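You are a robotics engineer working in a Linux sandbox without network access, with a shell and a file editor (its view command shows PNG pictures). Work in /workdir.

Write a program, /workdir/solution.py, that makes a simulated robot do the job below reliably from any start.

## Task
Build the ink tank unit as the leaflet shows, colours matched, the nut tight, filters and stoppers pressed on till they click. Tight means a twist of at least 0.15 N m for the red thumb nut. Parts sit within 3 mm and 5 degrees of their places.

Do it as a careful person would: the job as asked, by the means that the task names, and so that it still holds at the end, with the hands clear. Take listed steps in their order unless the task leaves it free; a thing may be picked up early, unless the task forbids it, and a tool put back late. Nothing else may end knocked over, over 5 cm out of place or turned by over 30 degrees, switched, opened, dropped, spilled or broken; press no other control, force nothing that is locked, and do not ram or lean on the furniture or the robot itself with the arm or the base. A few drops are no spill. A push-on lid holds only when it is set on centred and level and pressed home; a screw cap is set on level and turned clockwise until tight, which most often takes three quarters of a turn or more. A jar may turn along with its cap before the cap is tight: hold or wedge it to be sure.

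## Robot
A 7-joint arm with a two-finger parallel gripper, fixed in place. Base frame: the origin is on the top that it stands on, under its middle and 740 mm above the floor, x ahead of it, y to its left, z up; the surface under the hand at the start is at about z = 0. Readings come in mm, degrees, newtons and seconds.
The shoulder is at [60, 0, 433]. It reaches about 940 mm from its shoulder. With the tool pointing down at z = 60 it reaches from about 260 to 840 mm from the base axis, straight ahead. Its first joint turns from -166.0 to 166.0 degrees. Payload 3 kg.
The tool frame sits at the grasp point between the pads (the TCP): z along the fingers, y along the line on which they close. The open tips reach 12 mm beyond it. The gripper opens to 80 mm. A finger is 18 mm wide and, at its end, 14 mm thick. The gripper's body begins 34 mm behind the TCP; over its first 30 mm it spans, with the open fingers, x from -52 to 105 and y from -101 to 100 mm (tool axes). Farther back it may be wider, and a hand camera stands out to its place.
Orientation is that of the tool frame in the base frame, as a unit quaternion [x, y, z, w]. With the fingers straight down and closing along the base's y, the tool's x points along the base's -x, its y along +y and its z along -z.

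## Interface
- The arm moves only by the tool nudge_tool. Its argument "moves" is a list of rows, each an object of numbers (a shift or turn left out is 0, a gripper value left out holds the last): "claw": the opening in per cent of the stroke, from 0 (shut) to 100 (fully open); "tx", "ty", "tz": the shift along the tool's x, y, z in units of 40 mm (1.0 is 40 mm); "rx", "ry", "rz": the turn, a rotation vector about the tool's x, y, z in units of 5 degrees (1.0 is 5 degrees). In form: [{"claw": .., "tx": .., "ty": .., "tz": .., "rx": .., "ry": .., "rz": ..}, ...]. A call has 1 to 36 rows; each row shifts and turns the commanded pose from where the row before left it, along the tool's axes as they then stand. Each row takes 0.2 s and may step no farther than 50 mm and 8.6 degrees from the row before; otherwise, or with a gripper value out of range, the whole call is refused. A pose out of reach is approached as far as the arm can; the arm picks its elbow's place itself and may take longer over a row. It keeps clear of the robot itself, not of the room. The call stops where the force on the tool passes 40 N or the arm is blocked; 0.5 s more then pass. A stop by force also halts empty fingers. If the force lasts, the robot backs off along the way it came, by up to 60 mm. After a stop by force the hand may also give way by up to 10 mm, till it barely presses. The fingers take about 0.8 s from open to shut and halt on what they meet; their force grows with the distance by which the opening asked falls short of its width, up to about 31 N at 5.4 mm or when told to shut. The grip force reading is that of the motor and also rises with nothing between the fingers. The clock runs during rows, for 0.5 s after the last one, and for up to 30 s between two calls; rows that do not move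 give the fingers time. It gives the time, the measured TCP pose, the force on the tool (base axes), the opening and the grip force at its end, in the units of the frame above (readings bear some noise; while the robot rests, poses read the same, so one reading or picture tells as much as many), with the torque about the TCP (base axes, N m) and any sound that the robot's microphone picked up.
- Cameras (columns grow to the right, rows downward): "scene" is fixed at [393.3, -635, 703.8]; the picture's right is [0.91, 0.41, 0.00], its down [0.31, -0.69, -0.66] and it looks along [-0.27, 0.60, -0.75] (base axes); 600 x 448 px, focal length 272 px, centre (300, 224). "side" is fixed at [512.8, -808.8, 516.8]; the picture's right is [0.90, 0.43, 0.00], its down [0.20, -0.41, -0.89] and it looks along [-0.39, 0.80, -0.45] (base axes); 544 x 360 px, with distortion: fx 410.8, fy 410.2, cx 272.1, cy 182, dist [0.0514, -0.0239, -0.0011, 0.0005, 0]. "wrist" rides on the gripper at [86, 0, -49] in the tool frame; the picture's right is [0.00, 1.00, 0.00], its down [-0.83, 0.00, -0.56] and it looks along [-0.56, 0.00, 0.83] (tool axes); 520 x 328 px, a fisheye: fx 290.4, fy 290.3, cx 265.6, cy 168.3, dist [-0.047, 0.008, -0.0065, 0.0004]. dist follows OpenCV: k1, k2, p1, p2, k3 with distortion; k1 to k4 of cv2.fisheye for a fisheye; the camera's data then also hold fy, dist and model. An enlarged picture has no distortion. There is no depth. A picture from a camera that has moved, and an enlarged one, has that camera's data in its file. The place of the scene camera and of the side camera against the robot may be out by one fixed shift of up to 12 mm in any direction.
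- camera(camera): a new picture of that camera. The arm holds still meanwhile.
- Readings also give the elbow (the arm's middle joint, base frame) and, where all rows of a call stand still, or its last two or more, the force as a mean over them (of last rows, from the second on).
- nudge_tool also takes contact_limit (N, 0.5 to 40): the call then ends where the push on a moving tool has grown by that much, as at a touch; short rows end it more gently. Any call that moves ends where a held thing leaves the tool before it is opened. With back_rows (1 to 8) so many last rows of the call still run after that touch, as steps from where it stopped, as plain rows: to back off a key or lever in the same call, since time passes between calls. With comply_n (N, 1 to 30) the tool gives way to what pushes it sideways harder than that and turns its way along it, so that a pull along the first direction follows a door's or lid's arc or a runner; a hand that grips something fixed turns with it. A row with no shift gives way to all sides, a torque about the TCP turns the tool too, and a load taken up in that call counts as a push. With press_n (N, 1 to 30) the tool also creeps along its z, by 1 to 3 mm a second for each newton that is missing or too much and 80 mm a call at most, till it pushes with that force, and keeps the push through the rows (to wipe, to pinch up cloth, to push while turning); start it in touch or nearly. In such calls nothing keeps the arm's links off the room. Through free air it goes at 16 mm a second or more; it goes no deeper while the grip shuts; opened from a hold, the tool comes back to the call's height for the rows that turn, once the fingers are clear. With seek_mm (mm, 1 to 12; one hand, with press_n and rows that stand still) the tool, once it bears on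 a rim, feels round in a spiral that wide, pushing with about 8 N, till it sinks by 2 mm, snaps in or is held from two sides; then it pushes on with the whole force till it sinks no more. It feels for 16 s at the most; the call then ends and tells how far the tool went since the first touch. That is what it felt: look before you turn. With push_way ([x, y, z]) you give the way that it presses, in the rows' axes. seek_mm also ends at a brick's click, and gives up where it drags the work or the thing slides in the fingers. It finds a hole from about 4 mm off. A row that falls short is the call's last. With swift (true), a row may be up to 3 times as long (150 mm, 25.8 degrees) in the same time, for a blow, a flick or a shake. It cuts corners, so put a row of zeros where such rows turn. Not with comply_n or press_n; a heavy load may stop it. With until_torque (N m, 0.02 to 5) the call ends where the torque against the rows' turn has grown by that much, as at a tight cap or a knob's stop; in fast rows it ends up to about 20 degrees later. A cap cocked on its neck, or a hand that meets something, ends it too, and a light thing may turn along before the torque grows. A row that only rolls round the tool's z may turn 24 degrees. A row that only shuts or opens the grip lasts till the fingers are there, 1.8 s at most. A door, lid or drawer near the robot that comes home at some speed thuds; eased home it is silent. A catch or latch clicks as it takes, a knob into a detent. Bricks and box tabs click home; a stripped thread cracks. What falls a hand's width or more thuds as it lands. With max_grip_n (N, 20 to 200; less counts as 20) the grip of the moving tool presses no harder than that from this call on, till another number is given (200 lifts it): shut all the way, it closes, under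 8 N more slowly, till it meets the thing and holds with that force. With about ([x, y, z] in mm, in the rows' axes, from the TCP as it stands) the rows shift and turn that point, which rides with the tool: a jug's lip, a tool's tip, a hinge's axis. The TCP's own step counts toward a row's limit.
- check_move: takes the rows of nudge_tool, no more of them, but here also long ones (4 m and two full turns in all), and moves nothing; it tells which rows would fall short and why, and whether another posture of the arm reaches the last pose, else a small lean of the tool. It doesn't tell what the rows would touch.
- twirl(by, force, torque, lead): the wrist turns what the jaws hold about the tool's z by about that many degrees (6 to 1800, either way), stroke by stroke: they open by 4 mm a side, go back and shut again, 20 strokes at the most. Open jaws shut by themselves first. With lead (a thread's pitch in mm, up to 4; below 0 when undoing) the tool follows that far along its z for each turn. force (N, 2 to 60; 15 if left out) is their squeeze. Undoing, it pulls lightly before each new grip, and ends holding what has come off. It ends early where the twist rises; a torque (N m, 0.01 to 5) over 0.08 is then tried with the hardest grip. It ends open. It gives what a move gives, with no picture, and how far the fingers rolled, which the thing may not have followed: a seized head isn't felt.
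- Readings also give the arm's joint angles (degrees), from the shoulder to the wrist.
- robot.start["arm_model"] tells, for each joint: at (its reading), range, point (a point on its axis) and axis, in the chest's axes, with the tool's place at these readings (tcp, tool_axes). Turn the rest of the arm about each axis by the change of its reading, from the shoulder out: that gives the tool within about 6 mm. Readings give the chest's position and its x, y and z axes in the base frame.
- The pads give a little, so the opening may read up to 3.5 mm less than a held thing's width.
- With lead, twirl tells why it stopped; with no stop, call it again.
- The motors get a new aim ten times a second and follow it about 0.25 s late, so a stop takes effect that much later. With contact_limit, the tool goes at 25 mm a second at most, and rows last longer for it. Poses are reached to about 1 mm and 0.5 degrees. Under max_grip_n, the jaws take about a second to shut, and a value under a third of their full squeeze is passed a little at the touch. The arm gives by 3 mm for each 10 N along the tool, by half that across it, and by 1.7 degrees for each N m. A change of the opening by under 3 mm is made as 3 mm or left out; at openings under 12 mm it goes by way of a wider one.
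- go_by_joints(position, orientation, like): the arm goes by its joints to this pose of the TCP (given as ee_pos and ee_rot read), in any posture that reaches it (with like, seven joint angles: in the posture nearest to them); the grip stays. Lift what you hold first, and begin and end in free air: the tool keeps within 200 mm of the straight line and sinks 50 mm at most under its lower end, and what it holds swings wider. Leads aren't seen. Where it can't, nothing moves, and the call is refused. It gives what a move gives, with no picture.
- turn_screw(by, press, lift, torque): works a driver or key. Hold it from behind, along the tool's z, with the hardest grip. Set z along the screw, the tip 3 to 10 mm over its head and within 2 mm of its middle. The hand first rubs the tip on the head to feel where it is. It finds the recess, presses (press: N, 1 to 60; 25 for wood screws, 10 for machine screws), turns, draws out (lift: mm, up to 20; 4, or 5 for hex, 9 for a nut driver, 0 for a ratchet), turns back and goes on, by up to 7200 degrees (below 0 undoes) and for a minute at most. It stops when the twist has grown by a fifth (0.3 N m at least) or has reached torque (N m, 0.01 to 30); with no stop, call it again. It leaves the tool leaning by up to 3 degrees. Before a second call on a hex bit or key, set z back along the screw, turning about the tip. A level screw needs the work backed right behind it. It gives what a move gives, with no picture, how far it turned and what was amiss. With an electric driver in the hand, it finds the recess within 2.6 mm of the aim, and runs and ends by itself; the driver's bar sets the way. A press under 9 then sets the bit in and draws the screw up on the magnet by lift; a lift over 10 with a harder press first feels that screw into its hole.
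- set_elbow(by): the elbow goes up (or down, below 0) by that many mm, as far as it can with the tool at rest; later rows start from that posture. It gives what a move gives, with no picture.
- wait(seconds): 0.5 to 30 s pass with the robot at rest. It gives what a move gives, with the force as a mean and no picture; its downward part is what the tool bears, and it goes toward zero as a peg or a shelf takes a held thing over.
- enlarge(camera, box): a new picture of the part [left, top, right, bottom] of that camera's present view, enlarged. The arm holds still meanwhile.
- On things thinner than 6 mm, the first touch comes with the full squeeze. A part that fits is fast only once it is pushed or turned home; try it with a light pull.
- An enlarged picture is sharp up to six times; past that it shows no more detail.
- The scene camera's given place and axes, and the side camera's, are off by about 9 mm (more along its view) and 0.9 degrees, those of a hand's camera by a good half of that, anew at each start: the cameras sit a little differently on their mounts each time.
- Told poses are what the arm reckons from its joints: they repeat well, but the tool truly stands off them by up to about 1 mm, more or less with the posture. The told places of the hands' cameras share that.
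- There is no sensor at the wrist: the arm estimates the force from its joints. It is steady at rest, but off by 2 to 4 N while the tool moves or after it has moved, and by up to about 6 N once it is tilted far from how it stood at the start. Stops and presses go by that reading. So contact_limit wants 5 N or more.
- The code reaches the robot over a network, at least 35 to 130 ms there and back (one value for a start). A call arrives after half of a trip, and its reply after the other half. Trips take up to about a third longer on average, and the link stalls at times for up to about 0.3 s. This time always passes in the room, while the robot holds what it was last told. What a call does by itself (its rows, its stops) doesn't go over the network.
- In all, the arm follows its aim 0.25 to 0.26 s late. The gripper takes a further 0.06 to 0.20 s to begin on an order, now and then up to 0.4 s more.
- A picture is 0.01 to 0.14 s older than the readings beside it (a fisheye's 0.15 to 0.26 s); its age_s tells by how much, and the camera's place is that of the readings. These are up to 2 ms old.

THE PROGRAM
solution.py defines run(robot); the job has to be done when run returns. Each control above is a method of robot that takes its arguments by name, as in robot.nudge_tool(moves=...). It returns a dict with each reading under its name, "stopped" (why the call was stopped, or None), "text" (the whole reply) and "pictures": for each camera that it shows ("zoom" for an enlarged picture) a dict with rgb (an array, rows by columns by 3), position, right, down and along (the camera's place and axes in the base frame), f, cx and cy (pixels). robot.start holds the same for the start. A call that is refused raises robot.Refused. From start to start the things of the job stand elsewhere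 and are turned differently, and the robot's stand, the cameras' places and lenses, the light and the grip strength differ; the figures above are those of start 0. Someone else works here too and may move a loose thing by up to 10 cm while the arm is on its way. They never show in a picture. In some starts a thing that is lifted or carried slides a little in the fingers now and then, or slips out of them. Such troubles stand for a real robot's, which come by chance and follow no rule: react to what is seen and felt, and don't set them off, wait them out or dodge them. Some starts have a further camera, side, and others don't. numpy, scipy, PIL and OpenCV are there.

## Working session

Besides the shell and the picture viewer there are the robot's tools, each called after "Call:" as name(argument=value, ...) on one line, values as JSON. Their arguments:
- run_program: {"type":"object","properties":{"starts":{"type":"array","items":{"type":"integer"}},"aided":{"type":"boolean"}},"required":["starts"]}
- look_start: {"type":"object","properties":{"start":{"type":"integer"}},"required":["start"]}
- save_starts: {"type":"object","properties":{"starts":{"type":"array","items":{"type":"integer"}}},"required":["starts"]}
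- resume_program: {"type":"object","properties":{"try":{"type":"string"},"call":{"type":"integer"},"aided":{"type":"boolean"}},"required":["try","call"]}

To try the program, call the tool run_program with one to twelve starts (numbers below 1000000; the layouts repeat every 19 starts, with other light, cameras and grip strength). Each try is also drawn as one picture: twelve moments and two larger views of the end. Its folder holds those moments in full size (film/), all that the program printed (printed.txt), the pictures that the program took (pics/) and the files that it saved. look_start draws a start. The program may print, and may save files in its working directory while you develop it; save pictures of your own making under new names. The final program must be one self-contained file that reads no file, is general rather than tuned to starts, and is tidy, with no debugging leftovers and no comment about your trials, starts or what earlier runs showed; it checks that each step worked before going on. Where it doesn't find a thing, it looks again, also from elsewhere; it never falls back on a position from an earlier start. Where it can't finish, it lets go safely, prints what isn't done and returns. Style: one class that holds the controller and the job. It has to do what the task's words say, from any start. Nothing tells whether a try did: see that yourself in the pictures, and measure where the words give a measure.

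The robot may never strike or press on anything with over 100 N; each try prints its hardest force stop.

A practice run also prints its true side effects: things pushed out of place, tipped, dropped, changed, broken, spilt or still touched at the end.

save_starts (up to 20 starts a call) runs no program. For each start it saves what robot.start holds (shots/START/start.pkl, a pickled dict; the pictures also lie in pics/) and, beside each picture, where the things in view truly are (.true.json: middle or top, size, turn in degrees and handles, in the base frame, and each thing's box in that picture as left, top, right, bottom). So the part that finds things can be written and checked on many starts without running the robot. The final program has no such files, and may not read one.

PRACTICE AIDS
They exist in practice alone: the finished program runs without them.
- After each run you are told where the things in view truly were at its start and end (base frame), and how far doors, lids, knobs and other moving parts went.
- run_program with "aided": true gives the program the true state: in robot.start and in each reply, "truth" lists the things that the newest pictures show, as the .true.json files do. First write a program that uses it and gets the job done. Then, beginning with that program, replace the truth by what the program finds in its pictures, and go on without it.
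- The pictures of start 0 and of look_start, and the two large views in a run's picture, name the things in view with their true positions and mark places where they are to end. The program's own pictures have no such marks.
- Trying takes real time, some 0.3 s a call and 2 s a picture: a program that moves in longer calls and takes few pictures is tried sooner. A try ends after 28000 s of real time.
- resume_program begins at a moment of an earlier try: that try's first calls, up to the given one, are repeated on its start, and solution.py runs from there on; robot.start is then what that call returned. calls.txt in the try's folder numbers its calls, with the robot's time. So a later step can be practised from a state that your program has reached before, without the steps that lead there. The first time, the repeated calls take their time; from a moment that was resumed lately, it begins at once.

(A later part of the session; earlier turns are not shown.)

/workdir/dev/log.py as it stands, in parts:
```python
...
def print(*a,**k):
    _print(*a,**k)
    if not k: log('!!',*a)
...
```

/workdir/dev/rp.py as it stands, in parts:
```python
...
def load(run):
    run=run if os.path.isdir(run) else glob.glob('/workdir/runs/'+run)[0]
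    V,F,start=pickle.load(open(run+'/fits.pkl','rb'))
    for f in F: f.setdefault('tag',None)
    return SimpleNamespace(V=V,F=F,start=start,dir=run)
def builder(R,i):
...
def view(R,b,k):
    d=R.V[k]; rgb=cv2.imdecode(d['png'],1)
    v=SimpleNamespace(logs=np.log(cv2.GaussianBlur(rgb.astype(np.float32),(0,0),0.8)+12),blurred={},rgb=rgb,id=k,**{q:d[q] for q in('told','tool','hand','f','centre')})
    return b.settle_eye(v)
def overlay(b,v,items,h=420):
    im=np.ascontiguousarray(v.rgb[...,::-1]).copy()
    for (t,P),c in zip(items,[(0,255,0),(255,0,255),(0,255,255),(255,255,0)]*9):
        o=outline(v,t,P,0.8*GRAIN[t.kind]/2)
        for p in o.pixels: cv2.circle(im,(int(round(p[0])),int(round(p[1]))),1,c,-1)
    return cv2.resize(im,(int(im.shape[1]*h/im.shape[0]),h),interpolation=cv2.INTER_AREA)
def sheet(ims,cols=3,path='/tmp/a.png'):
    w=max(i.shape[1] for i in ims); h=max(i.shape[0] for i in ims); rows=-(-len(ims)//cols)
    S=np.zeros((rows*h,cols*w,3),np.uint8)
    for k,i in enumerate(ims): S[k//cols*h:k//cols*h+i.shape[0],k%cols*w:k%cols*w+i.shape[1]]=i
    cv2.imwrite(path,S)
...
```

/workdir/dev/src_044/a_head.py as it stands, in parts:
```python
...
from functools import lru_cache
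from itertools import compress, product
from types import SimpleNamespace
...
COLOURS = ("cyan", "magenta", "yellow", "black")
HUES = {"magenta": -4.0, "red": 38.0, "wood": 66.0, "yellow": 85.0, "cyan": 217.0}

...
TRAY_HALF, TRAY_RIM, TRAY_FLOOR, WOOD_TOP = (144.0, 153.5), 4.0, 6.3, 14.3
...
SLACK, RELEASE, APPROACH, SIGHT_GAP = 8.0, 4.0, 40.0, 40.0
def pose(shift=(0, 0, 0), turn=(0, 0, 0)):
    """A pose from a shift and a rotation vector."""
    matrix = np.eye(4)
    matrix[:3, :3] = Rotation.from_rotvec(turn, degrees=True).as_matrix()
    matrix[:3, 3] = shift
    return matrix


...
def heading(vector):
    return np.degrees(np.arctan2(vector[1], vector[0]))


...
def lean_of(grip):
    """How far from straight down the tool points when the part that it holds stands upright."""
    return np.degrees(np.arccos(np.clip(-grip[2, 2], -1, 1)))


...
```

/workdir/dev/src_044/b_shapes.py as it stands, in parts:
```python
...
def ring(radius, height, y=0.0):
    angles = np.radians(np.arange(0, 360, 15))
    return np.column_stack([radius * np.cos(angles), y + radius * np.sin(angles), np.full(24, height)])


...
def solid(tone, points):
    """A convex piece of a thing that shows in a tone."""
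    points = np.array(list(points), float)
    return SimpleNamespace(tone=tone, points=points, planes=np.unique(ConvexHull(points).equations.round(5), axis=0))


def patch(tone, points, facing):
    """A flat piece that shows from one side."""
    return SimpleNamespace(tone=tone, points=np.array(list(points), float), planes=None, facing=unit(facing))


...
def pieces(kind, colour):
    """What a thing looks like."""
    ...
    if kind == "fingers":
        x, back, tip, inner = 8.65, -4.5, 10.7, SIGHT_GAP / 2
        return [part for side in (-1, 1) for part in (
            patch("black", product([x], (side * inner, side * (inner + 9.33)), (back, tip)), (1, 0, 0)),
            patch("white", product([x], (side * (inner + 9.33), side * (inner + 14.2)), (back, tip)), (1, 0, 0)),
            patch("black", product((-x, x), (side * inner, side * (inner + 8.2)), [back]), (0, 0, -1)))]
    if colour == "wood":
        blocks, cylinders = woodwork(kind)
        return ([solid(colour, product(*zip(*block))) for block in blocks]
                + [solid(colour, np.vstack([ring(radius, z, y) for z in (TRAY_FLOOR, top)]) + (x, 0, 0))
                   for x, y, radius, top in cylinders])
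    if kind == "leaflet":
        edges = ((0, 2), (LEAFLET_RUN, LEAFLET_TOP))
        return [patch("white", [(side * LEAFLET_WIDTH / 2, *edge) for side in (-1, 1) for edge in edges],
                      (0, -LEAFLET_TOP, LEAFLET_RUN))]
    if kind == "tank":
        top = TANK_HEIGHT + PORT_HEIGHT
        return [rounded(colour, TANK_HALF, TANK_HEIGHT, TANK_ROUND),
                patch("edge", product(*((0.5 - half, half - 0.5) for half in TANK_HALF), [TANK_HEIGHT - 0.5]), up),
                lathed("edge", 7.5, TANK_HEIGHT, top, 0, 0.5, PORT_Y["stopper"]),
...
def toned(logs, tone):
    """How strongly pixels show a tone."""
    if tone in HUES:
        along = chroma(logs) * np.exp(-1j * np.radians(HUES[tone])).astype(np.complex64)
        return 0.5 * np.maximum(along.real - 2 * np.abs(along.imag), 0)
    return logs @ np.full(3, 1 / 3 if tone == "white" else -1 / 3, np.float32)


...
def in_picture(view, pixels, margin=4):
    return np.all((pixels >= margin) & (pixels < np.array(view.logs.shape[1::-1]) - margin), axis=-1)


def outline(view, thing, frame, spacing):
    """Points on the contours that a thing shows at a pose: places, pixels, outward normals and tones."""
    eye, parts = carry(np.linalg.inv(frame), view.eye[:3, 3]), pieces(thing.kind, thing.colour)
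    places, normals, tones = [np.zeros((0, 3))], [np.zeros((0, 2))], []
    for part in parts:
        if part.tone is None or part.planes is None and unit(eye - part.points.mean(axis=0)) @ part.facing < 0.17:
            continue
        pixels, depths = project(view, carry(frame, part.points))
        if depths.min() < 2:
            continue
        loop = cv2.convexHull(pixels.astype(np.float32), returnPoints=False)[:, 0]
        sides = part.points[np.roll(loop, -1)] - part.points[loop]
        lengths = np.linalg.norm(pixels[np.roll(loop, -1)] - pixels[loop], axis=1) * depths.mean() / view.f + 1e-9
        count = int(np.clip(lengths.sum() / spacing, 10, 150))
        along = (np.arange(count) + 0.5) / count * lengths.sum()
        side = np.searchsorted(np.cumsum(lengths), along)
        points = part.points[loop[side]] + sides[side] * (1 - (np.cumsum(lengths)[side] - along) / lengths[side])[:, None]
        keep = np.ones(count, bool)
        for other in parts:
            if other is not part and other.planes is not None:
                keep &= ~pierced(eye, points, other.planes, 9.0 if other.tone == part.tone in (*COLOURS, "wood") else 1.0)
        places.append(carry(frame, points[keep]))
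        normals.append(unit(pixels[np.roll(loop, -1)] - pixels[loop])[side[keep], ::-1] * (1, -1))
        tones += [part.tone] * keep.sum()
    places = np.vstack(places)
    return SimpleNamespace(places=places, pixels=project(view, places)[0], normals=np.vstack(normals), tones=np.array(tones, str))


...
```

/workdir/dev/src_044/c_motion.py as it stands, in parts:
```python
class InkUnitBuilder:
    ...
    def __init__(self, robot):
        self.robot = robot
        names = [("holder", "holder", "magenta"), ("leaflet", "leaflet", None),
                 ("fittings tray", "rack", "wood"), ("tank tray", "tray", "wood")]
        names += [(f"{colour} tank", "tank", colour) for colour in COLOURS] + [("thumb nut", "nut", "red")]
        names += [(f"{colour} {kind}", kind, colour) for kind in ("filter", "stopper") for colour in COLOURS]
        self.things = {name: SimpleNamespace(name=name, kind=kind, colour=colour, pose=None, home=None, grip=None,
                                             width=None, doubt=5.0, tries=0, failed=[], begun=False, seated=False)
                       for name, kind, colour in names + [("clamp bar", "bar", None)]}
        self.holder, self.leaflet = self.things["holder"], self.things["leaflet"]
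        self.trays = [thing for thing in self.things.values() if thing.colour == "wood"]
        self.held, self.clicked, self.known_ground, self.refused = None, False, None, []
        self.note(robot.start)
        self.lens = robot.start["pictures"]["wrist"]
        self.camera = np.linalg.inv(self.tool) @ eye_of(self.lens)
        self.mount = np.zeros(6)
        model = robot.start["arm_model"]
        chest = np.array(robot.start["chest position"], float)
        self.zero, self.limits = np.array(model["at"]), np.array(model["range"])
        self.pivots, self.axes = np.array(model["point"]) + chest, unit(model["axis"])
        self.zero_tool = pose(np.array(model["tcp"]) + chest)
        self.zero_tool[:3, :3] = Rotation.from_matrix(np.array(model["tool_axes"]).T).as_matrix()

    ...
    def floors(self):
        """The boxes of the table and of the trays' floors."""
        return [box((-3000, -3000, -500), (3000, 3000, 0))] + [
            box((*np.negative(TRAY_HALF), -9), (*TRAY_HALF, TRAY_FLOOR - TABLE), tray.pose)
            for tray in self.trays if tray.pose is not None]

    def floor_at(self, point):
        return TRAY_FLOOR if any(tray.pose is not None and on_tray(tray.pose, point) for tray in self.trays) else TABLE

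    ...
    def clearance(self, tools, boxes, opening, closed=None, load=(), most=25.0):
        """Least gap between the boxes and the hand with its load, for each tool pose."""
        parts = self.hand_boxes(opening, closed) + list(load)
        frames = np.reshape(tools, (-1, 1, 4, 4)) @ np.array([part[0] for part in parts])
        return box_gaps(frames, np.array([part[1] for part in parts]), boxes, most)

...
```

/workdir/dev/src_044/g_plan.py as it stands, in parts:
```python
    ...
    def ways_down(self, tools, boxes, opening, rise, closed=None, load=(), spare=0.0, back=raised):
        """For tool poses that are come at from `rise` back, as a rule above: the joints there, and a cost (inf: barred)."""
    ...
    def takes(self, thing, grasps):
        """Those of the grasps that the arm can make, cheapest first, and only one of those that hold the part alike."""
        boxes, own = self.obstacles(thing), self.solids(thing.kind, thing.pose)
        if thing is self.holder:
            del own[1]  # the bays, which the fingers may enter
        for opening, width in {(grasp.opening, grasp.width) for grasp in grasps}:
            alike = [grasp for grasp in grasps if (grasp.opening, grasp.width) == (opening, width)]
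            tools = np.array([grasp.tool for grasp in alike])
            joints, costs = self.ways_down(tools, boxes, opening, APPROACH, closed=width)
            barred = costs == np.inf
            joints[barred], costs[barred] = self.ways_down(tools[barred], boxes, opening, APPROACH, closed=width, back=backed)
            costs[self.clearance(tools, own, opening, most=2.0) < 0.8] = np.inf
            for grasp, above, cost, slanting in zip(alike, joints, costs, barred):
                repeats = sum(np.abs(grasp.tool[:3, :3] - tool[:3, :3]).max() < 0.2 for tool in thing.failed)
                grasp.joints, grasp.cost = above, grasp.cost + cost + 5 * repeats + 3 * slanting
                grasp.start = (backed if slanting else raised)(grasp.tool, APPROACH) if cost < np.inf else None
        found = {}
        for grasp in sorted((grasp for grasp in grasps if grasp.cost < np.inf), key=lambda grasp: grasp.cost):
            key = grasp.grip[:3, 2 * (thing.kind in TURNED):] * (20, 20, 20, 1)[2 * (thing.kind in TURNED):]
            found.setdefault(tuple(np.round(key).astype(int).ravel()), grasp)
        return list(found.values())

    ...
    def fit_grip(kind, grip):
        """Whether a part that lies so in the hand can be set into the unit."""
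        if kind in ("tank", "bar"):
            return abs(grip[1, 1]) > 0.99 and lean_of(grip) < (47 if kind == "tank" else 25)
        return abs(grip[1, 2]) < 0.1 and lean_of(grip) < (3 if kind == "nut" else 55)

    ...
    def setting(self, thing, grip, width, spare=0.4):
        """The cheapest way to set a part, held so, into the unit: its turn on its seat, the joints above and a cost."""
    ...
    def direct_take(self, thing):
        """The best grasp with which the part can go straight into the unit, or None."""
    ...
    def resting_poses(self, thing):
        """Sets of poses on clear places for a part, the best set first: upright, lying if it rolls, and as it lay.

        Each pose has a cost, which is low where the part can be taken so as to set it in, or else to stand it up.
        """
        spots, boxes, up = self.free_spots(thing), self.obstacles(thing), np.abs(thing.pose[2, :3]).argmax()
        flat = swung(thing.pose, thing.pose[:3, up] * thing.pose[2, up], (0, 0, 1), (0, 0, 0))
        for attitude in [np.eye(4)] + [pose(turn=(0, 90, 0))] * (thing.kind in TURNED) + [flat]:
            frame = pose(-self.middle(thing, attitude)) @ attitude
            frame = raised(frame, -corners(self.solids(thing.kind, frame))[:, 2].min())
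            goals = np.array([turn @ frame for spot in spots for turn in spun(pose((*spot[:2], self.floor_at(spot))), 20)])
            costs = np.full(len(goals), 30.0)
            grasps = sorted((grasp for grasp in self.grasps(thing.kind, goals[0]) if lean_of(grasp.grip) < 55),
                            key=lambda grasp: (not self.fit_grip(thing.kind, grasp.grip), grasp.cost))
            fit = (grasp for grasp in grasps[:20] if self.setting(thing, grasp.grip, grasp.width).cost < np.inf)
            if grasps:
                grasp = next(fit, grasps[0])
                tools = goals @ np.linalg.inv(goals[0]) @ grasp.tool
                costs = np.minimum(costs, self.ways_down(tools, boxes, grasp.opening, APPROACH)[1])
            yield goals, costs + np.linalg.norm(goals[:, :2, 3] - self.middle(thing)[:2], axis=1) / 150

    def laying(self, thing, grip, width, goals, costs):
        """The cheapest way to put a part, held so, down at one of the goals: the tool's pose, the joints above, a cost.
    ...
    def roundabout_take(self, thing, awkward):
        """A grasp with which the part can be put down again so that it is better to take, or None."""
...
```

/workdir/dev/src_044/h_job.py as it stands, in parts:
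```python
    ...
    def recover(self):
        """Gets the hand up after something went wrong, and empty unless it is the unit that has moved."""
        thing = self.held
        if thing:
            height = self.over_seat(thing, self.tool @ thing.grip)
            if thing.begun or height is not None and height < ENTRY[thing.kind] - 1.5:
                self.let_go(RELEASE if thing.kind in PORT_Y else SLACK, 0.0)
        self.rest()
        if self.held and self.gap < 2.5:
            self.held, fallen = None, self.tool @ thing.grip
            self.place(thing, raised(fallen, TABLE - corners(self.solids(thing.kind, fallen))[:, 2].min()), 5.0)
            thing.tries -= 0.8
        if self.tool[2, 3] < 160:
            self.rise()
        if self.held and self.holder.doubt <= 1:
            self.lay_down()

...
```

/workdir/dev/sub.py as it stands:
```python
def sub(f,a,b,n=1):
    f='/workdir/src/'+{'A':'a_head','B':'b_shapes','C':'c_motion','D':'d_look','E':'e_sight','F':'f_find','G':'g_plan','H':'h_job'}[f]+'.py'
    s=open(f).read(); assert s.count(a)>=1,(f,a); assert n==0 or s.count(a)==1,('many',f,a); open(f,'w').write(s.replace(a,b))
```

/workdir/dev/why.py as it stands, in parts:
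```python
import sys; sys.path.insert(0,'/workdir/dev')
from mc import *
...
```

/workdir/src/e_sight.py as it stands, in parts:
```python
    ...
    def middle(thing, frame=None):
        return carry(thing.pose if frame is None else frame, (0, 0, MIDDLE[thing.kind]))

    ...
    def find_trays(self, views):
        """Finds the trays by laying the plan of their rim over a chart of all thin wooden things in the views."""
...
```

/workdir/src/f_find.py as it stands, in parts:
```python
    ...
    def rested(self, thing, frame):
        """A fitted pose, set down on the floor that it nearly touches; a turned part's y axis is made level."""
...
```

```bash
cd /workdir && cat > /tmp/e1.py <<'E'
import sys; sys.path.insert(0,'/workdir/dev')
from sub import sub
s=open('/workdir/src/a_head.py').read(); open('/workdir/src/a_head.py','w').write(s.rstrip('\n')+'\n')
sub('H','''            thing.tries -= 0.8
''','''            thing.tries -= 0.8
        elif self.held:
            thing.width = min(thing.width, self.gap + 2.5)
''')
s=open('/workdir/src/g_plan.py').read()
a=s.index('            costs = np.full(len(goals), 30.0)'); b=s.index('            yield goals, costs')
sub('G',s[a:b],'''            costs, count = np.full(len(goals), 30.0), 0
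            grasps = self.distinct(thing, [grasp for grasp in self.grasps(thing.kind, goals[0]) if lean_of(grasp.grip) < 55])
            fit = [grasp for grasp in grasps if self.fit_grip(thing.kind, grasp.grip)]
            for grasp in fit[:30] or grasps[:1]:
                if count < 3 and (not fit or self.setting(thing, grasp.grip, grasp.width).cost < np.inf):
                    extra = self.ways_down(goals @ np.linalg.inv(goals[0]) @ grasp.tool, boxes, grasp.opening, APPROACH)[1]
                    costs, count = np.minimum(costs, extra), count + np.mean(extra < np.inf) * 10
''')
sub('G','''        found = {}
        for grasp in sorted((grasp for grasp in grasps if grasp.cost < np.inf), key=lambda grasp: grasp.cost):
''','''        return self.distinct(thing, [grasp for grasp in grasps if grasp.cost < np.inf])

    @staticmethod
    def distinct(thing, grasps):
        """The grasps, cheapest first, and only one of those that hold the part alike."""
        found = {}
        for grasp in sorted(grasps, key=lambda grasp: grasp.cost):
''')
sub('G','''"""Those of the grasps that the arm can make, cheapest first, and only one of those that hold the part alike."""''','''"""Those of the grasps that the arm can make, cheapest first."""''')
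E
python3 /tmp/e1.py; cat dev/why.py; grep -E "^==|!!|take[0-9]|laid|SLIDE|shifts" runs/044_start1/log.txt | tail -42 | cut -c1-200
```

```text
import sys; sys.path.insert(0,'/workdir/dev')
from mc import *
def why(b,t,level=2,top=6):
    G=b.grasps(t.kind,t.pose,level); boxes=b.obstacles(t); own=b.solids(t.kind,t.pose); print(t.name,b.middle(t),t.pose[:3,2],len(G),'grasps')
    names=['plat','foot','pole']+['base']*4+['col']*14
    for u in b.things.values():
        if u.pose is not None and u is not t: names+=[u.name]*len(b.solids(u.kind,u.pose))
    res=[]
    for op,w in {(g.opening,g.width) for g in G}:
        A=[g for g in G if (g.opening,g.width)==(op,w)]; T=np.array([g.tool for g in A])
        c=np.array([b.clearance(T,b.floors(),op,w,most=8.),b.clearance(T,boxes,op,w,most=8.),b.clearance(raised(T,20),boxes,op,most=8.),b.clearance(raised(T,40),boxes,op,most=8.),b.clearance(T,own,op,most=8.)-1]).T
        res+=list(zip(c.tolist(),A))
    res.sort(key=lambda r:-min(r[0])); ik=b.postures(np.array([r[1].tool for r in res[:1500]]),boxes)[1]
    print(' free',sum(min(r[0])>0 for r in res),'ik ok',sum((min(r[0])>0)&(k<np.inf) for r,k in zip(res,ik)))
    for (c,g),k in [x for x in zip(res,ik) if x[1]<np.inf][:top]:
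        hb=b.hand_boxes(g.opening,g.width); T=raised(g.tool,(0,0,20,40,0)[int(np.argmin(c))])
        m=np.array([[box_gaps((T@h[0])[None,None],h[1][None],[o],25.)[0] for o in boxes] for h in hb]); i,j=np.unravel_index(m.argmin(),m.shape)
        print('  ',np.array(c),'z',g.tool[:3,2].round(2).tolist(),'x',g.tool[:3,0].round(2).tolist(),'at',g.tool[:3,3],'hand',i,names[j],'ik %.1f'%k)
if __name__=='__main__':
    for a in sys.argv[1:]:
        if ':' in a: s,n=a.split(':'); b=world(int(s)); t=b.things[n.replace('_',' ')]; [seat(b,u) for k in('tank','bar','nut','filter') for u in b.things.values() if u.kind==k]
        else: s,b,t=case(int(a))
        why(b,t,top=3)
!! Trouble with the yellow stopper: stopped in row 4: the held thing left the tool.
== yellow stopper call 629 t 1238 cpu 224
  take325 None 0.1s
  take326 cost 7.3 w 16 tool z [0.44, -0.0, -0.9] at [737.5 205.4  21.7] part in hand [-3.1 -0.  -3. ] 2.8s
  laid
== yellow stopper call 652 t 1279 cpu 229
  take332 None 0.2s
  take333 cost 15.7 w 16 tool z [0.44, 0.0, -0.9] at [537.9  55.5  15.7] part in hand [-9.7  0.  13. ] 3.6s
  laid
== black stopper call 681 t 1326 cpu 235
  take339 None 0.1s
  take340 cost 2.7 w 16 tool z [0.0, 0.0, -1.0] at [702.8  41.3  13.1] part in hand [13.   0.   4.8] 22.9s
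  laid
== black stopper call 701 t 1377 cpu 259
  take346 cost 10.7 w 16 tool z [-0.12, -0.68, -0.72] at [694.1  66.6  15.8] part in hand [10.1 -0.  20.2] 0.2s
== cyan stopper call 735 t 1423 cpu 262
  take356 None 0.1s
  take357 cost 2.8 w 16 tool z [0.0, 0.0, -1.0] at [778.1  52.8  13.1] part in hand [13.  -0.   4.8] 19.1s
  laid
== cyan stopper call 757 t 1474 cpu 283
  take363 None 0.1s
  take364 cost 2.8 w 16 tool z [0.0, 0.0, -1.0] at [778.2  56.9  13.1] part in hand [13.  -0.   4.8] 19.4s
  laid
== yellow stopper call 777 t 1523 cpu 305
  take370 cost 3.4 w 16 tool z [0.0, 0.0, -1.0] at [543.   55.4  22.6] part in hand [-0.  -0.  22.3] 1.4s
== cyan stopper call 806 t 1570 cpu 308
  take380 None 0.1s
  take381 cost 2.8 w 16 tool z [0.0, 0.0, -1.0] at [778.   56.8  13.1] part in hand [13.   0.   4.8] 20.2s
  laid
== cyan stopper call 827 t 1623 cpu 331
  take387 None 0.1s
  take388 cost 2.8 w 16 tool z [0.0, 0.0, -1.0] at [779.2  56.7  13.1] part in hand [13.  -0.   4.8] 17.5s
  laid
== cyan stopper call 847 t 1671 cpu 350
  take394 None 0.1s
  take395 cost 2.9 w 16 tool z [0.0, 0.0, -1.0] at [779.5  56.1  13.1] part in hand [13.   0.   4.8] 17.4s
  laid
== cyan stopper call 867 t 1718 cpu 370
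  take401 None 0.1s
  take402 cost 2.8 w 16 tool z [0.0, 0.0, -1.0] at [778.5  56.3  13.1] part in hand [13.  -0.   4.8] 19.9s
  laid
!! Not done: cyan stopper.
```

```bash
cd /workdir && cat > /tmp/e1.py <<'E'
import sys; sys.path.insert(0,'/workdir/dev')
from sub import sub
s=open('/workdir/src/g_plan.py').read()
a=s.index('            costs, count = np.full(len(goals), 30.0)'); b=s.index('            yield goals, costs')
sub('G',s[a:b],'''            grasps = self.distinct(thing, [grasp for grasp in self.grasps(thing.kind, goals[0]) if lean_of(grasp.grip) < 55])
            grasps = [grasp for grasp in grasps if self.clearance(grasp.tool, self.floors(), grasp.opening, most=1.0)[0] > 0]
            fit = [grasp for grasp in grasps if self.fit_grip(thing.kind, grasp.grip)]
            good = (grasp for grasp in fit[:20] if self.setting(thing, grasp.grip, grasp.width).cost < np.inf)
            costs = np.full(len(goals), 30.0)
            for grasp in list(islice(good, 3)) or (fit + grasps)[:1]:
                tools = goals @ np.linalg.inv(goals[0]) @ grasp.tool
                costs = np.minimum(costs, self.ways_down(tools, boxes, grasp.opening, APPROACH)[1])
''')
sub('A','import compress, product','import compress, islice, product')
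E
python3 /tmp/e1.py; cat > /tmp/t3.py <<'E'
import sys; sys.path.insert(0,'/workdir/dev')
from rp import *
import time
for run,ids in(('044_start1',(326,333,340,357,402)),):
    R=load(run)
    for i in ids:
        b=builder(R,i); t=b.things[R.F[i]['name']]
        for step in range(4):
            t0=time.time(); d=b.direct_take(t)
            if d: print('  direct %.1f'%d.cost); break
            take=b.roundabout_take(t,0)
            print(run,i,t.name,b.middle(t),t.pose[:3,2],[ (float(c.min().round(1)),int((c<25).sum())) for g,c in b.resting_poses(t)],take and round(take.cost,1),'%.1fs'%(time.time()-t0))
            plan=next(filter(None,(b.laying(t,take.grip,take.width,*r) for r in b.resting_poses(t))),None)
            t.pose=b.rested(t,plan.tool@take.grip)
            if abs(t.pose[2,2])>0.9: t.pose=pose((*t.pose[:2,3],b.floor_at(t.pose[:3,3])))
E
python3 /tmp/t3.py;  grep -E "^==|!!|take[0-9]|laid|SLIDE|shifts" runs/044_start12/log.txt | tail -42 | cut -c1-200
```

```text
044_start1 326 yellow stopper [739.  205.4  14.8] [-0.  0. -1.] [(3.1, 145), (3.5, 50), (30.9, 0)] 6.8 4.2s
044_start1 326 yellow stopper [616.8  56.2  10.9] [ 0.7 -0.6 -0.4] [(2.0, 145), (2.3, 50), (2.3, 50)] 2.5 7.1s
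  direct 11.0
044_start1 333 yellow stopper [541.3  55.5   8.3] [-1. -0.  0.] [(2.1, 144), (2.1, 51), (2.1, 51)] 15.7 5.8s
  direct 3.4
044_start1 340 black stopper [702.1  39.4   8.3] [0.4 0.9 0. ] [(2.2, 153), (2.6, 49), (2.6, 54)] 2.7 6.2s
  direct 7.2
044_start1 357 cyan stopper [776.2  52.1   8.3] [ 0.9  0.3 -0. ] [(2.2, 159), (2.9, 45), (2.9, 45)] 2.8 5.5s
  direct 7.2
044_start1 402 cyan stopper [778.1  54.4   8.3] [ 0.2  1.  -0. ] [(2.2, 159), (2.9, 57), (2.9, 56)] 2.8 5.9s
  direct 7.2
  take255 cost 14.3 w 16 tool z [0.0, -0.0, -1.0] at [796.4 144.6  13.1] part in hand [-10.9   7.1   4.8] 4.3s
!! Trouble with the cyan stopper: something was in the way of the fingers at the cyan stopper.
== magenta stopper call 526 t 963 cpu 163
  take261 None 0.1s
  take262 cost 9.5 w 20 tool z [0.47, -0.0, -0.88] at [858.7 238.   21.8] part in hand [ 1.4 -9.7  9.2] 4.5s
  laid
== magenta stopper call 548 t 1003 cpu 170
  take268 None 0.1s
  take269 cost 7.0 w 16 tool z [0.41, -0.14, -0.9] at [684.1 389.   21.7] part in hand [-9.7  0.  13. ] 2.6s
  laid
== yellow stopper call 571 t 1037 cpu 174
  take275 cost 13.1 w 16 tool z [0.66, -0.21, -0.72] at [696.9 235.5  21.8] part in hand [10.1  0.  20.2] 0.1s
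== black stopper call 604 t 1083 cpu 177
  take298 cost 14.7 w 16 tool z [0.69, -0.04, -0.72] at [734.  123.   15.8] part in hand [10.1 -0.  20.2] 0.2s
== cyan stopper call 640 t 1130 cpu 179
  take308 None 0.1s
  take309 None 0.1s
  take310 cost 17.5 w 20 tool z [0.0, 0.0, -1.0] at [795.1 139.8  13.1] part in hand [ 3.9 -9.8  4.8] 2.8s
  laid
== cyan stopper call 663 t 1166 cpu 185
  take316 None 0.1s
  take317 cost 4.0 w 16 tool z [-0.18, 0.17, -0.97] at [641.6 345.6  20.9] part in hand [13.4  0.   3.4] 13.5s
  laid
== magenta stopper call 685 t 1215 cpu 200
  take323 cost 3.4 w 16 tool z [0.0, 0.0, -1.0] at [690.2 383.9  28.6] part in hand [-0.  -0.  22.3] 1.6s
== cyan stopper call 714 t 1254 cpu 204
  take333 None 0.1s
  take334 cost 2.8 w 16 tool z [0.0, 0.0, -1.0] at [647.9 349.6  19.1] part in hand [13.  -0.   4.8] 15.6s
  laid
== cyan stopper call 737 t 1301 cpu 222
  take340 None 0.1s
  take341 cost 2.9 w 16 tool z [0.0, 0.0, -1.0] at [688.5 388.7  19.1] part in hand [13.  -0.   4.8] 13.5s
  laid
== cyan stopper call 758 t 1345 cpu 238
  take347 None 0.1s
  take348 cost 2.9 w 16 tool z [-0.0, 0.0, -1.0] at [688.  389.7  19.1] part in hand [13.   0.   4.8] 14.0s
  laid
== cyan stopper call 778 t 1387 cpu 254
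  take354 None 0.1s
  take355 cost 2.9 w 16 tool z [-0.0, 0.0, -1.0] at [687.1 389.5  19.1] part in hand [13.  -0.   4.8] 13.6s
  laid
!! Not done: cyan stopper.
```

```bash
cd /workdir && grep -E "fittings tray" runs/044_start12/log.txt | grep -v "share 0.00" | cut -c1-140 | head -50; cat > /tmp/t4.py <<'E'
import sys; sys.path.insert(0,'/workdir/dev')
from rp import *
R=load('044_start12')
ids=[i for i,f in enumerate(R.F) if f['name']=='fittings tray' and f['tag']=='examine' and 180<i<310]
ims=[]
for i in ids:
    f=R.F[i]; b=builder(R,i); t=b.things[f['name']]
    for k in f['views'][:2]:
        v=view(R,b,k); o=outline(v,t,f['pose'],3)
        if in_picture(v,o.pixels).sum()>25: im=overlay(b,v,[(t,f['pose'])],460); cv2.putText(im,str(i),(5,18),0,0.6,(255,255,255),2); ims.append(im)
print(len(ims)); sheet(ims[:6],3)
E
python3 /tmp/t4.py
```

```text
  fit7 survey fittings tray share 0.52 ev 4.7 moved [-0.7  2.2 -0.2] [ 0.  -0.   1.1] 
  fit8 survey fittings tray share 0.58 ev 7.4 moved [-0.5  2.3 -0.1] [ 0.  -0.   1.1] 
  fit11 survey fittings tray share 0.57 ev 6.2 moved [-1.9  1.1 -0.1] [ 0. -0.  2.] 
  fit12 survey fittings tray share 0.52 ev 4.6 moved [-1.9  1.1 -0.1] [ 0. -0.  2.] 
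  fit31 examine fittings tray share 0.55 ev 1.1 moved [ 0.3  0.5 -0. ] [0. 0. 0.] 
  fit41 examine fittings tray share 0.58 ev 1.9 moved [-0.  -1.6 -0. ] [ 0.   0.  -0.1] 
  fit45 examine fittings tray share 0.82 ev 5.9 moved [ 0.1  1.7 -0. ] [ 0.  -0.   0.1] 
  fit150 examine fittings tray share 0.51 ev 0.8 moved [ 0.1  0.3 -0. ] [0.  0.  0.2] 
  fit176 examine fittings tray share 0.56 ev 1.2 moved [-0.3 -0.3 -0. ] [ 0.   0.  -0.1] 
  fit183 examine fittings tray share 0.39 ev -0.0 moved [ 0.4 -0.  -0. ] [-0.  -0.  -0.2] 
  fit200 examine fittings tray share 0.40 ev -0.0 moved [ 1. -0. -0.] [-0.  -0.  -0.1] 
  fit243 examine fittings tray share 0.44 ev 0.4 moved [ 0.2 -1.6  0. ] [-0.  -0.  -0.2] 
  fit251 examine fittings tray share 0.42 ev 0.2 moved [ 3.  -2.4 -0.1] [ 0.   0.  -0.2] 
  fit259 examine fittings tray share 0.46 ev 0.8 moved [3.1 0.9 0. ] [-0.   0.  -0.2] 
  fit273 examine fittings tray share 0.83 ev 6.2 moved [-0.3 -0.1 -0.1] [ 0.  -0.   0.2] 
  fit296 examine fittings tray share 0.47 ev 0.6 moved [-0.  -2.2 -0. ] [ 0.   0.  -0.1] 
  fit306 examine fittings tray share 0.43 ev 0.3 moved [-0.2  0.2  0. ] [-0.  -0.   0.1] 
  fit314 examine fittings tray share 0.78 ev 3.1 moved [-0.   3.3 -0. ] [ 0.  -0.   0.1] 
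  fit331 examine fittings tray share 0.44 ev 0.3 moved [ 0.1  1.2 -0. ] [-0.  -0.   0.1] 
14
```

View /tmp/a.png

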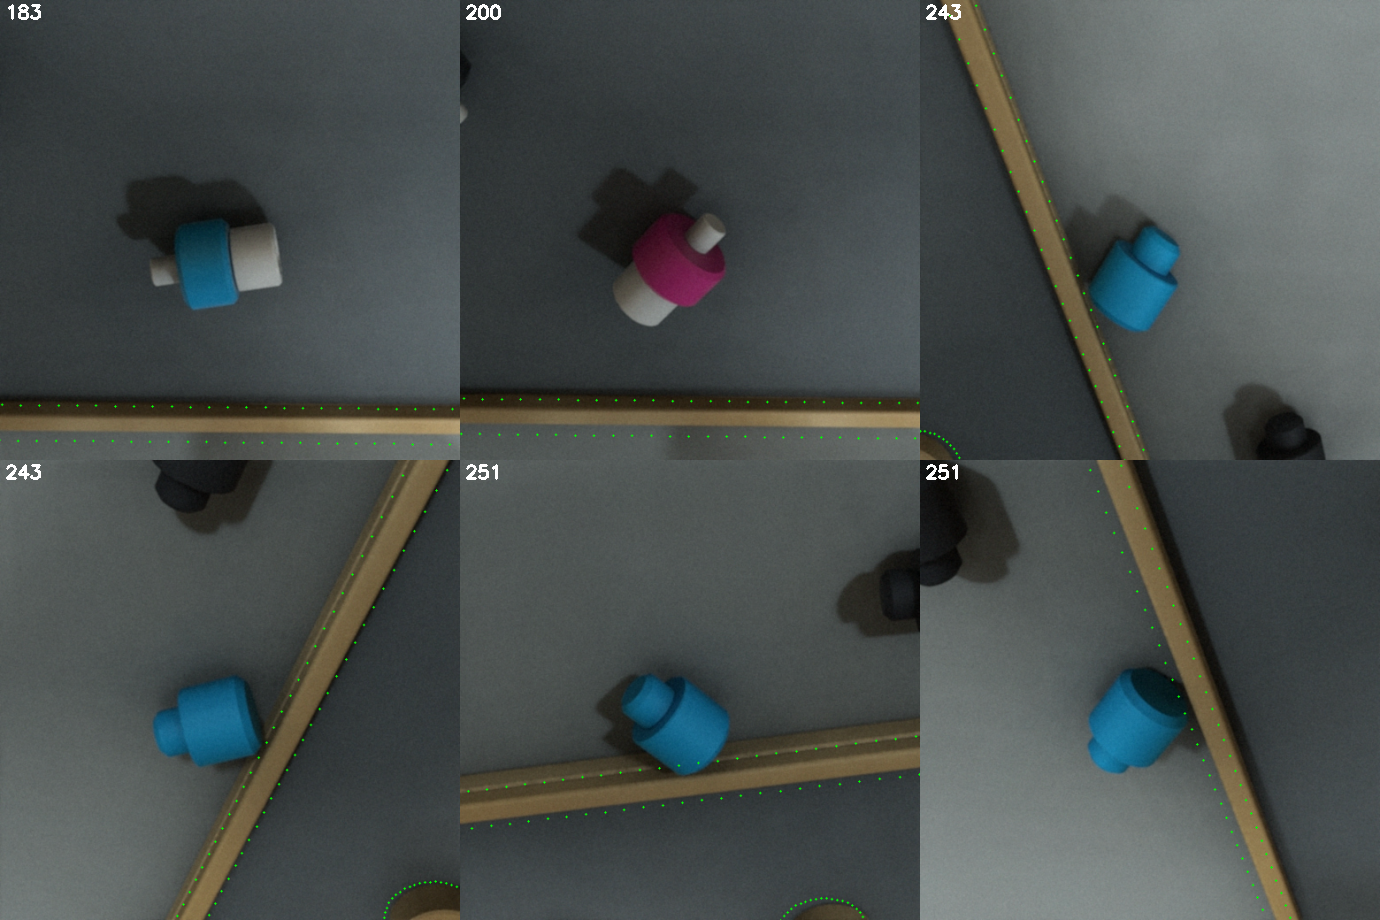

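```bash
cd /workdir && cat > /tmp/e1.py <<'E'
import sys; sys.path.insert(0,'/workdir/dev')
from sub import sub
sub('A','"wood": 66.0, ','"wood": 66.0, "lit wood": 66.0, ')
sub('B','''        return 0.5 * np.maximum(along.real - 2 * np.abs(along.imag), 0)
''','''        return 0.5 * (np.maximum(along.real - 2 * np.abs(along.imag), 0) + (tone == "lit wood") * toned(logs, "white"))
''')
s=open('/workdir/src/b_shapes.py').read()
a=s.index('        return ([solid(colour, product(*zip(*block)))'); b=s.index('    if kind == "leaflet":')
sub('B',s[a:b],'''        tops = [product((low[0], high[0]), (low[1], high[1]), [WOOD_TOP]) for low, high in blocks]
        return [patch("lit wood", points, up) for points in tops + [ring(radius, top, y) + (x, 0, 0) for x, y, radius, top in cylinders]]
''')
sub('B','other.tone == part.tone in (*COLOURS, "wood")','other.tone == part.tone in COLOURS')
E
python3 /tmp/e1.py; python3 - <<'E'
import json,glob
for f in sorted(glob.glob('/workdir/shots/12/pics/*.true.json'))[:1]:
    d=json.load(open(f)); print([ (t['name'],t.get('centre'),t.get('size')) for t in (d if isinstance(d,list) else d['things'])])
E
cat > /tmp/t4.py <<'E'
import sys; sys.path.insert(0,'/workdir/dev')
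from rp import *
for run in sys.argv[1:]:
    R=load(run); cur={}
    for i,f in enumerate(R.F):
        if 'tray' not in f['name'] or f['fn']!='fit': continue
        b=builder(R,i); t=b.things[f['name']]; V=[view(R,b,k) for k in f['views']]
        if f['tag']=='survey':
            if cur.get('v')==f['views']: continue
            cur['v']=f['views']; 
            try: b.find_trays(V)
            except RuntimeError as e: print(e); continue
            for u in b.trays:
                cur[u.name]=u.pose; g=b.fit(u,u.pose,V,1,(2,2,0.1,0.02,0.02,0.4),slop=1.0); print(run,'survey',u.name,u.pose[:3,3],'%.2f'%heading(u.pose[:3,0]),'%.2f %.1f'%(g.share,g.evidence))
            continue
        for u in b.trays: u.pose=cur[u.name]
        g=b.fit(t,t.pose,V,3,(2,2,0.1,0.02,0.02,0.4))
        if g.views: print('  ',i,t.name[:4],'%.2f %.1f'%(g.share,g.evidence),g.pose[:2,3],'%.2f'%heading(g.pose[:3,0]),end=';')
    print()
E
(python3 /tmp/t4.py 044_start12 044_start1 > /tmp/o0 & python3 /tmp/t4.py 044_start3 044_start4 > /tmp/o1; wait; cat /tmp/o0 /tmp/o1)
```

```text
[('ink tank holder', [450.0, 266.0, 53.0], [230.0, 90.0, 105.0]), ('cyan ink tank', [260.0, 269.0, 48.0], [40.0, 50.0, 83.0]), ('magenta ink tank', [246.0, 392.0, 48.0], [40.0, 50.0, 83.0]), ('yellow ink tank', [260.0, 195.0, 48.0], [40.0, 50.0, 83.0]), ('black ink tank', [386.0, 401.0, 42.0], [40.0, 50.0, 83.0]), ('clamp bar', [140.0, 286.0, 19.0], [200.0, 13.0, 10.0]), ('cyan stopper', [798.0, 142.0, 8.0], [16.0, 16.0, 20.0]), ('cyan air filter', [718.0, 299.0, 14.0], [17.0, 17.0, 25.0]), ('magenta stopper', [862.0, 237.0, 14.0], [16.0, 16.0, 20.0]), ('magenta air filter', [806.0, 359.0, 14.0], [17.0, 17.0, 25.0]), ('yellow stopper', [705.0, 231.0, 14.0], [16.0, 16.0, 20.0]), ('yellow air filter', [491.0, 356.0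, 9.0], [17.0, 17.0, 25.0]), ('black stopper', [746.0, 122.0, 8.0], [16.0, 16.0, 20.0]), ('black air filter', [690.0, 394.0, 14.0], [17.0, 17.0, 25.0]), ('red thumb nut', [833.0, 313.0, 14.0], [25.0, 24.0, 15.0]), ('ink tank tray', [160.0, 306.0, 7.0], [290.0, 310.0, 14.0])]
044_start12 survey fittings tray [743.7 311.3   0. ] -0.95 0.64 9.9
044_start12 survey tank tray [160.1 306.6   0. ] 0.02 0.69 9.8
   41 fitt 0.52 1.2 [743.6 309.5] -0.99;   45 fitt 0.79 5.0 [744.1 311.1] -0.92;   50 tank 0.64 4.0 [161.  307.1] -0.01;   72 tank 0.50 1.7 [161.  306.6] -0.13;   93 tank 0.50 1.7 [160.7 305.8] 0.02;   113 tank 0.50 1.2 [162.5 305.7] 0.02;   132 tank 0.39 -0.2 [161.8 307.6] 0.04;   150 fitt 0.66 1.6 [745.3 312.1] -0.21;   183 fitt 0.68 2.4 [744.3 311.3] -0.92;   200 fitt 0.64 2.1 [744.9 311.3] -0.95;   243 fitt 0.46 0.6 [744.5 309.2] -0.94;   251 fitt 0.43 0.3 [743.6 308.8] -0.98;   259 fitt 0.42 0.3 [747.5 312.2] -1.18;   273 fitt 0.79 4.9 [746.6 311.6] -0.81;   296 fitt 0.47 0.6 [743.6 309. ] -0.78;   306 fitt 0.34 -0.7 [740.  309.7] -0.87;   314 fitt 0.52 1.0 [746.4 311.3] -0.80;   331 fitt 0.40 -0.0 [745.9 311.3] -1.15;
044_start1 survey fittings tray [789.7 256.3   0. ] -0.04 0.69 11.7
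044_start1 survey tank tray [210.5 256.3   0. ] -0.05 0.77 12.6
   35 fitt 0.67 1.9 [789.7 254.8] -0.00;   39 fitt 0.56 1.7 [790.5 256.3] -0.06;   47 fitt 0.66 3.0 [789.4 256.4] 0.01;   56 tank 0.62 3.5 [210.5 256.6] -0.13;   87 tank 0.62 3.7 [210.4 255. ] -0.17;   108 tank 0.61 3.4 [209.3 256.2] 0.00;   119 tank 0.64 2.2 [207.  253.7] -0.25;   128 tank 0.68 3.5 [208.5 255.2] -0.22;   148 tank 0.85 3.9 [213.2 253.6] -0.24;   182 tank 0.27 -2.8 [211.9 254.9] -0.06;   209 fitt 0.49 0.8 [788.7 256.1] -0.26;   238 fitt 0.68 2.1 [789.7 254.8] -0.02;   248 fitt 0.39 -0.1 [788.  256.3] -0.03;   299 fitt 0.25 -1.1 [789.6 254.2] -0.12;   316 fitt 0.35 -0.6 [788.4 255.5] 0.63;   323 fitt 0.75 4.6 [789.7 256.9] -0.05;   344 fitt 0.40 0.0 [789.7 255.5] 0.12;   354 fitt 0.56 0.9 [789.7 253.9] 0.00;   361 fitt 0.24 -1.2 [789.6 254.1] -0.12;   378 fitt 0.67 1.4 [789.7 256.3] -0.11;   385 fitt 0.23 -1.3 [789.6 254.3] -0.19;   392 fitt 0.19 -1.6 [789.6 254.1] -0.17;   399 fitt 0.26 -1.1 [789.6 254. ] -0.14;
044_start3 survey fittings tray [ 305.4 -138.     0. ] -90.08 0.63 9.8
044_start3 survey tank tray [305.2 439.1   0. ] -90.02 0.69 11.5
   31 fitt 0.53 1.4 [ 305.3 -138. ] -90.03;   39 fitt 0.55 1.5 [ 305.4 -140.4] -90.05;   48 tank 0.64 3.4 [306.7 440.1] -89.97;   78 tank 0.55 2.8 [305.5 439. ] -89.97;   108 tank 0.59 3.4 [305.1 439.6] -90.04;   114 tank 0.63 3.9 [306.5 440. ] -90.01;   132 fitt 0.57 1.2 [ 305.1 -138.6] -89.91;   152 tank 0.43 0.8 [306.6 437.1] -90.10;   199 fitt 0.63 2.2 [ 304.3 -138. ] -90.07;   226 fitt 0.61 2.1 [ 305.4 -140.9] -90.09;   236 fitt 0.36 -0.4 [ 308.9 -141. ] -90.07;   243 fitt 0.46 0.6 [ 304.7 -140.4] -89.71;   260 fitt 0.29 -1.1 [ 304.6 -139.3] -90.09;   290 fitt 0.33 -1.0 [ 305.3 -141.7] -90.42;   304 fitt 0.43 0.2 [ 300.9 -138.2] -90.42;   318 fitt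 0.57 2.0 [ 304.  -140.8] -90.29;
044_start4 survey fittings tray [695.9 306.1   0. ] 2.95 0.69 11.7
044_start4 survey tank tray [109.2 305.6   0. ] -0.02 0.71 10.4
   35 fitt 0.73 4.5 [697.6 306.8] 3.05;   40 tank 0.64 3.5 [110.6 307. ] -0.08;   70 fitt 0.74 3.7 [691.8 305.9] 3.01;   91 tank 0.59 2.8 [110.5 306. ] 0.10;   111 tank 0.54 1.6 [112.  304.5] -0.03;   130 tank 0.49 1.7 [111.2 303.6] 0.06;   148 fitt 0.35 -0.4 [696.6 305.1] 2.30;   167 fitt 0.53 0.7 [694.4 306. ] 2.98;   174 fitt 0.52 1.2 [697.9 306. ] 3.18;   214 fitt 0.43 0.4 [696.7 306.2] 2.54;   247 fitt 0.42 0.2 [695.4 305.6] 4.09;   254 fitt 0.33 -0.6 [698.5 304.1] 2.92;   264 fitt 0.74 4.7 [697.2 306.8] 2.98;
```

```bash
cd /workdir && cat > /tmp/t5.py <<'E'
import sys; sys.path.insert(0,'/workdir/dev')
import rp
from rp import *
# measure edge offsets of each rim side (outer, inner) in tray frame, for several heights
for run in sys.argv[1:]:
    R=load(run)
    i=[i for i,f in enumerate(R.F) if 'tray' in f['name'] and f['tag']=='survey'][-1]
    b=builder(R,i); V=[view(R,b,k) for k in R.F[i]['views']]
    b.find_trays(V)
    def ev(**k):
        old={n:getattr(rp,n) for n in k}
        for n in k: setattr(rp,n,k[n])
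        pieces.cache_clear()
        r=[b.fit(u,u.pose,V,1,(2,2,0.1,0.02,0.02,0.4),slop=0.6).share for u in b.trays]
        for n in k: setattr(rp,n,old[n])
        return '%.2f/%.2f'%tuple(r)
    print(run,'x',[(x,ev(TRAY_HALF=(x,155))) for x in(143.5,144,144.5,145,145.5)])
    print(run,'y',[(y,ev(TRAY_HALF=(145,y))) for y in(153.5,154,154.5,155,155.5)])
    print(run,'rim',[(r,ev(TRAY_HALF=(143+r/2,153+r/2),TRAY_RIM=r)) for r in(3,3.5,4,4.5,5)])
    print(run,'top',[(r,ev(TRAY_HALF=(145,155),WOOD_TOP=r)) for r in(12.3,13.3,14.3,15.3)],flush=True)
E
(python3 /tmp/t5.py 044_start12 044_start1 > /tmp/o0 & python3 /tmp/t5.py 044_start3 044_start4 > /tmp/o1; wait; cat /tmp/o0 /tmp/o1)
```

```text
044_start12 x [(143.5, '0.55/0.60'), (144, '0.57/0.61'), (144.5, '0.60/0.60'), (145, '0.61/0.58'), (145.5, '0.60/0.55')]
044_start12 y [(153.5, '0.60/0.60'), (154, '0.60/0.60'), (154.5, '0.61/0.59'), (155, '0.61/0.58'), (155.5, '0.59/0.55')]
044_start12 rim [(3, '0.44/0.39'), (3.5, '0.51/0.47'), (4, '0.61/0.58'), (4.5, '0.68/0.66'), (5, '0.69/0.66')]
044_start12 top [(12.3, '0.64/0.65'), (13.3, '0.62/0.62'), (14.3, '0.61/0.58'), (15.3, '0.59/0.53')]
044_start1 x [(143.5, '0.57/0.61'), (144, '0.61/0.60'), (144.5, '0.64/0.58'), (145, '0.63/0.56'), (145.5, '0.64/0.55')]
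044_start1 y [(153.5, '0.64/0.72'), (154, '0.63/0.66'), (154.5, '0.64/0.62'), (155, '0.63/0.56'), (155.5, '0.61/0.53')]
044_start1 rim [(3, '0.47/0.39'), (3.5, '0.56/0.49'), (4, '0.63/0.56'), (4.5, '0.65/0.56'), (5, '0.65/0.53')]
044_start1 top [(12.3, '0.69/0.68'), (13.3, '0.67/0.57'), (14.3, '0.63/0.56'), (15.3, '0.64/0.53')]
044_start3 x [(143.5, '0.49/0.52'), (144, '0.45/0.56'), (144.5, '0.46/0.60'), (145, '0.46/0.62'), (145.5, '0.43/0.61')]
044_start3 y [(153.5, '0.51/0.63'), (154, '0.47/0.62'), (154.5, '0.46/0.61'), (155, '0.46/0.62'), (155.5, '0.43/0.59')]
044_start3 rim [(3, '0.35/0.42'), (3.5, '0.40/0.52'), (4, '0.46/0.62'), (4.5, '0.49/0.66'), (5, '0.49/0.63')]
044_start3 top [(12.3, '0.51/0.65'), (13.3, '0.49/0.63'), (14.3, '0.46/0.62'), (15.3, '0.45/0.59')]
044_start4 x [(143.5, '0.60/0.69'), (144, '0.60/0.66'), (144.5, '0.62/0.63'), (145, '0.63/0.60'), (145.5, '0.61/0.56')]
044_start4 y [(153.5, '0.65/0.59'), (154, '0.64/0.60'), (154.5, '0.64/0.61'), (155, '0.63/0.60'), (155.5, '0.61/0.58')]
044_start4 rim [(3, '0.44/0.42'), (3.5, '0.54/0.51'), (4, '0.63/0.60'), (4.5, '0.68/0.65'), (5, '0.67/0.65')]
044_start4 top [(12.3, '0.66/0.66'), (13.3, '0.64/0.64'), (14.3, '0.63/0.60'), (15.3, '0.61/0.57')]
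```

```bash
cd /workdir && cat > /tmp/t5.py <<'E'
import sys; sys.path.insert(0,'/workdir/dev')
import rp
from rp import *
C=[]
for run in sys.argv[1:]:
    R=load(run)
    i=[i for i,f in enumerate(R.F) if 'tray' in f['name'] and f['tag']=='survey'][-1]
    b=builder(R,i); V=[view(R,b,k) for k in R.F[i]['views']]
    b.find_trays(V); P={u.name:u.pose for u in b.trays}
    for i,f in enumerate(R.F):
        if 'tray' in f['name'] and f['tag']=='examine':
            b=builder(R,i); t=b.things[f['name']]; V=[view(R,b,k) for k in f['views']]
            for u in b.trays: u.pose=P[u.name]
            if b.fit(t,t.pose,V,0).views: C.append((b,t,V))
print(len(C))
def ev(**k):
    k=dict(dict(TRAY_HALF=(145,155),TRAY_RIM=5),**k)
    old={n:getattr(rp,n) for n in k}
    for n in k: setattr(rp,n,k[n])
    pieces.cache_clear()
    r=np.array([(t.kind=='rack',b.fit(t,t.pose,V,4,(2,2,0.1,0.02,0.02,0.4)).share) for b,t,V in C])
    for n in k: setattr(rp,n,old[n])
    return '%.3f/%.3f'%(r[r[:,0]==1,1].mean(),r[r[:,0]==0,1].mean())
print('rim',[(r,ev(TRAY_HALF=(142.5+r/2,152.5+r/2),TRAY_RIM=r)) for r in(4,4.5,5,5.5)])
print('x',[(x,ev(TRAY_HALF=(x,155))) for x in(143,144,145,146)])
print('y',[(y,ev(TRAY_HALF=(145,y))) for y in(153,154,155,156)])
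print('top',[(r,ev(WOOD_TOP=r)) for r in(11.3,12.3,13.3,14.3,15.3)],flush=True)
E
(python3 /tmp/t5.py 044_start12 044_start1 > /tmp/o0 & python3 /tmp/t5.py 044_start3 044_start4 > /tmp/o1; wait; cat /tmp/o0 /tmp/o1)
```

```text
41
rim [(4, '0.503/0.555'), (4.5, '0.711/0.691'), (5, '0.633/0.552'), (5.5, '0.531/0.382')]
x [(143, '0.640/0.580'), (144, '0.639/0.550'), (145, '0.633/0.552'), (146, '0.632/0.577')]
y [(153, '0.612/0.622'), (154, '0.630/0.590'), (155, '0.633/0.552'), (156, '0.626/0.572')]
top [(11.3, '0.747/0.727'), (12.3, '0.704/0.673'), (13.3, '0.684/0.614'), (14.3, '0.633/0.552'), (15.3, '0.579/0.520')]
29
rim [(4, '0.509/0.560'), (4.5, '0.656/0.699'), (5, '0.602/0.560'), (5.5, '0.490/0.394')]
x [(143, '0.556/0.560'), (144, '0.595/0.544'), (145, '0.602/0.560'), (146, '0.608/0.560')]
y [(153, '0.566/0.592'), (154, '0.564/0.558'), (155, '0.602/0.560'), (156, '0.598/0.548')]
top [(11.3, '0.708/0.724'), (12.3, '0.676/0.672'), (13.3, '0.640/0.611'), (14.3, '0.602/0.560'), (15.3, '0.551/0.483')]
```

```bash
cd /workdir && python3 - <<'E'
s=open('/tmp/t5.py').read()
s=s[:s.index("print('rim'")]+'''
for top in (9.3,10.3,11.3,12.3,13.3):
    print(top,[(r,ev(TRAY_HALF=(142.5+r/2,152.5+r/2),TRAY_RIM=r,WOOD_TOP=top)) for r in(4,4.4,4.7,5)],flush=True)
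'''
open('/tmp/t5.py','w').write(s)
E
(python3 /tmp/t5.py 044_start12 044_start1 > /tmp/o0 & python3 /tmp/t5.py 044_start3 044_start4 > /tmp/o1; wait; cat /tmp/o0 /tmp/o1)
```

```text
41
9.3 [(4, '0.555/0.691'), (4.4, '0.707/0.860'), (4.7, '0.805/0.875'), (5, '0.753/0.785')]
10.3 [(4, '0.559/0.694'), (4.4, '0.731/0.857'), (4.7, '0.805/0.867'), (5, '0.754/0.772')]
11.3 [(4, '0.539/0.666'), (4.4, '0.733/0.823'), (4.7, '0.815/0.828'), (5, '0.747/0.727')]
12.3 [(4, '0.540/0.631'), (4.4, '0.724/0.781'), (4.7, '0.801/0.777'), (5, '0.704/0.673')]
13.3 [(4, '0.527/0.593'), (4.4, '0.705/0.727'), (4.7, '0.770/0.714'), (5, '0.684/0.614')]
29
9.3 [(4, '0.565/0.700'), (4.4, '0.701/0.866'), (4.7, '0.763/0.880'), (5, '0.708/0.782')]
10.3 [(4, '0.576/0.700'), (4.4, '0.714/0.859'), (4.7, '0.790/0.866'), (5, '0.723/0.764')]
11.3 [(4, '0.568/0.681'), (4.4, '0.707/0.831'), (4.7, '0.767/0.831'), (5, '0.708/0.724')]
12.3 [(4, '0.551/0.645'), (4.4, '0.678/0.788'), (4.7, '0.729/0.782'), (5, '0.676/0.672')]
13.3 [(4, '0.530/0.600'), (4.4, '0.652/0.738'), (4.7, '0.698/0.725'), (5, '0.640/0.611')]
```

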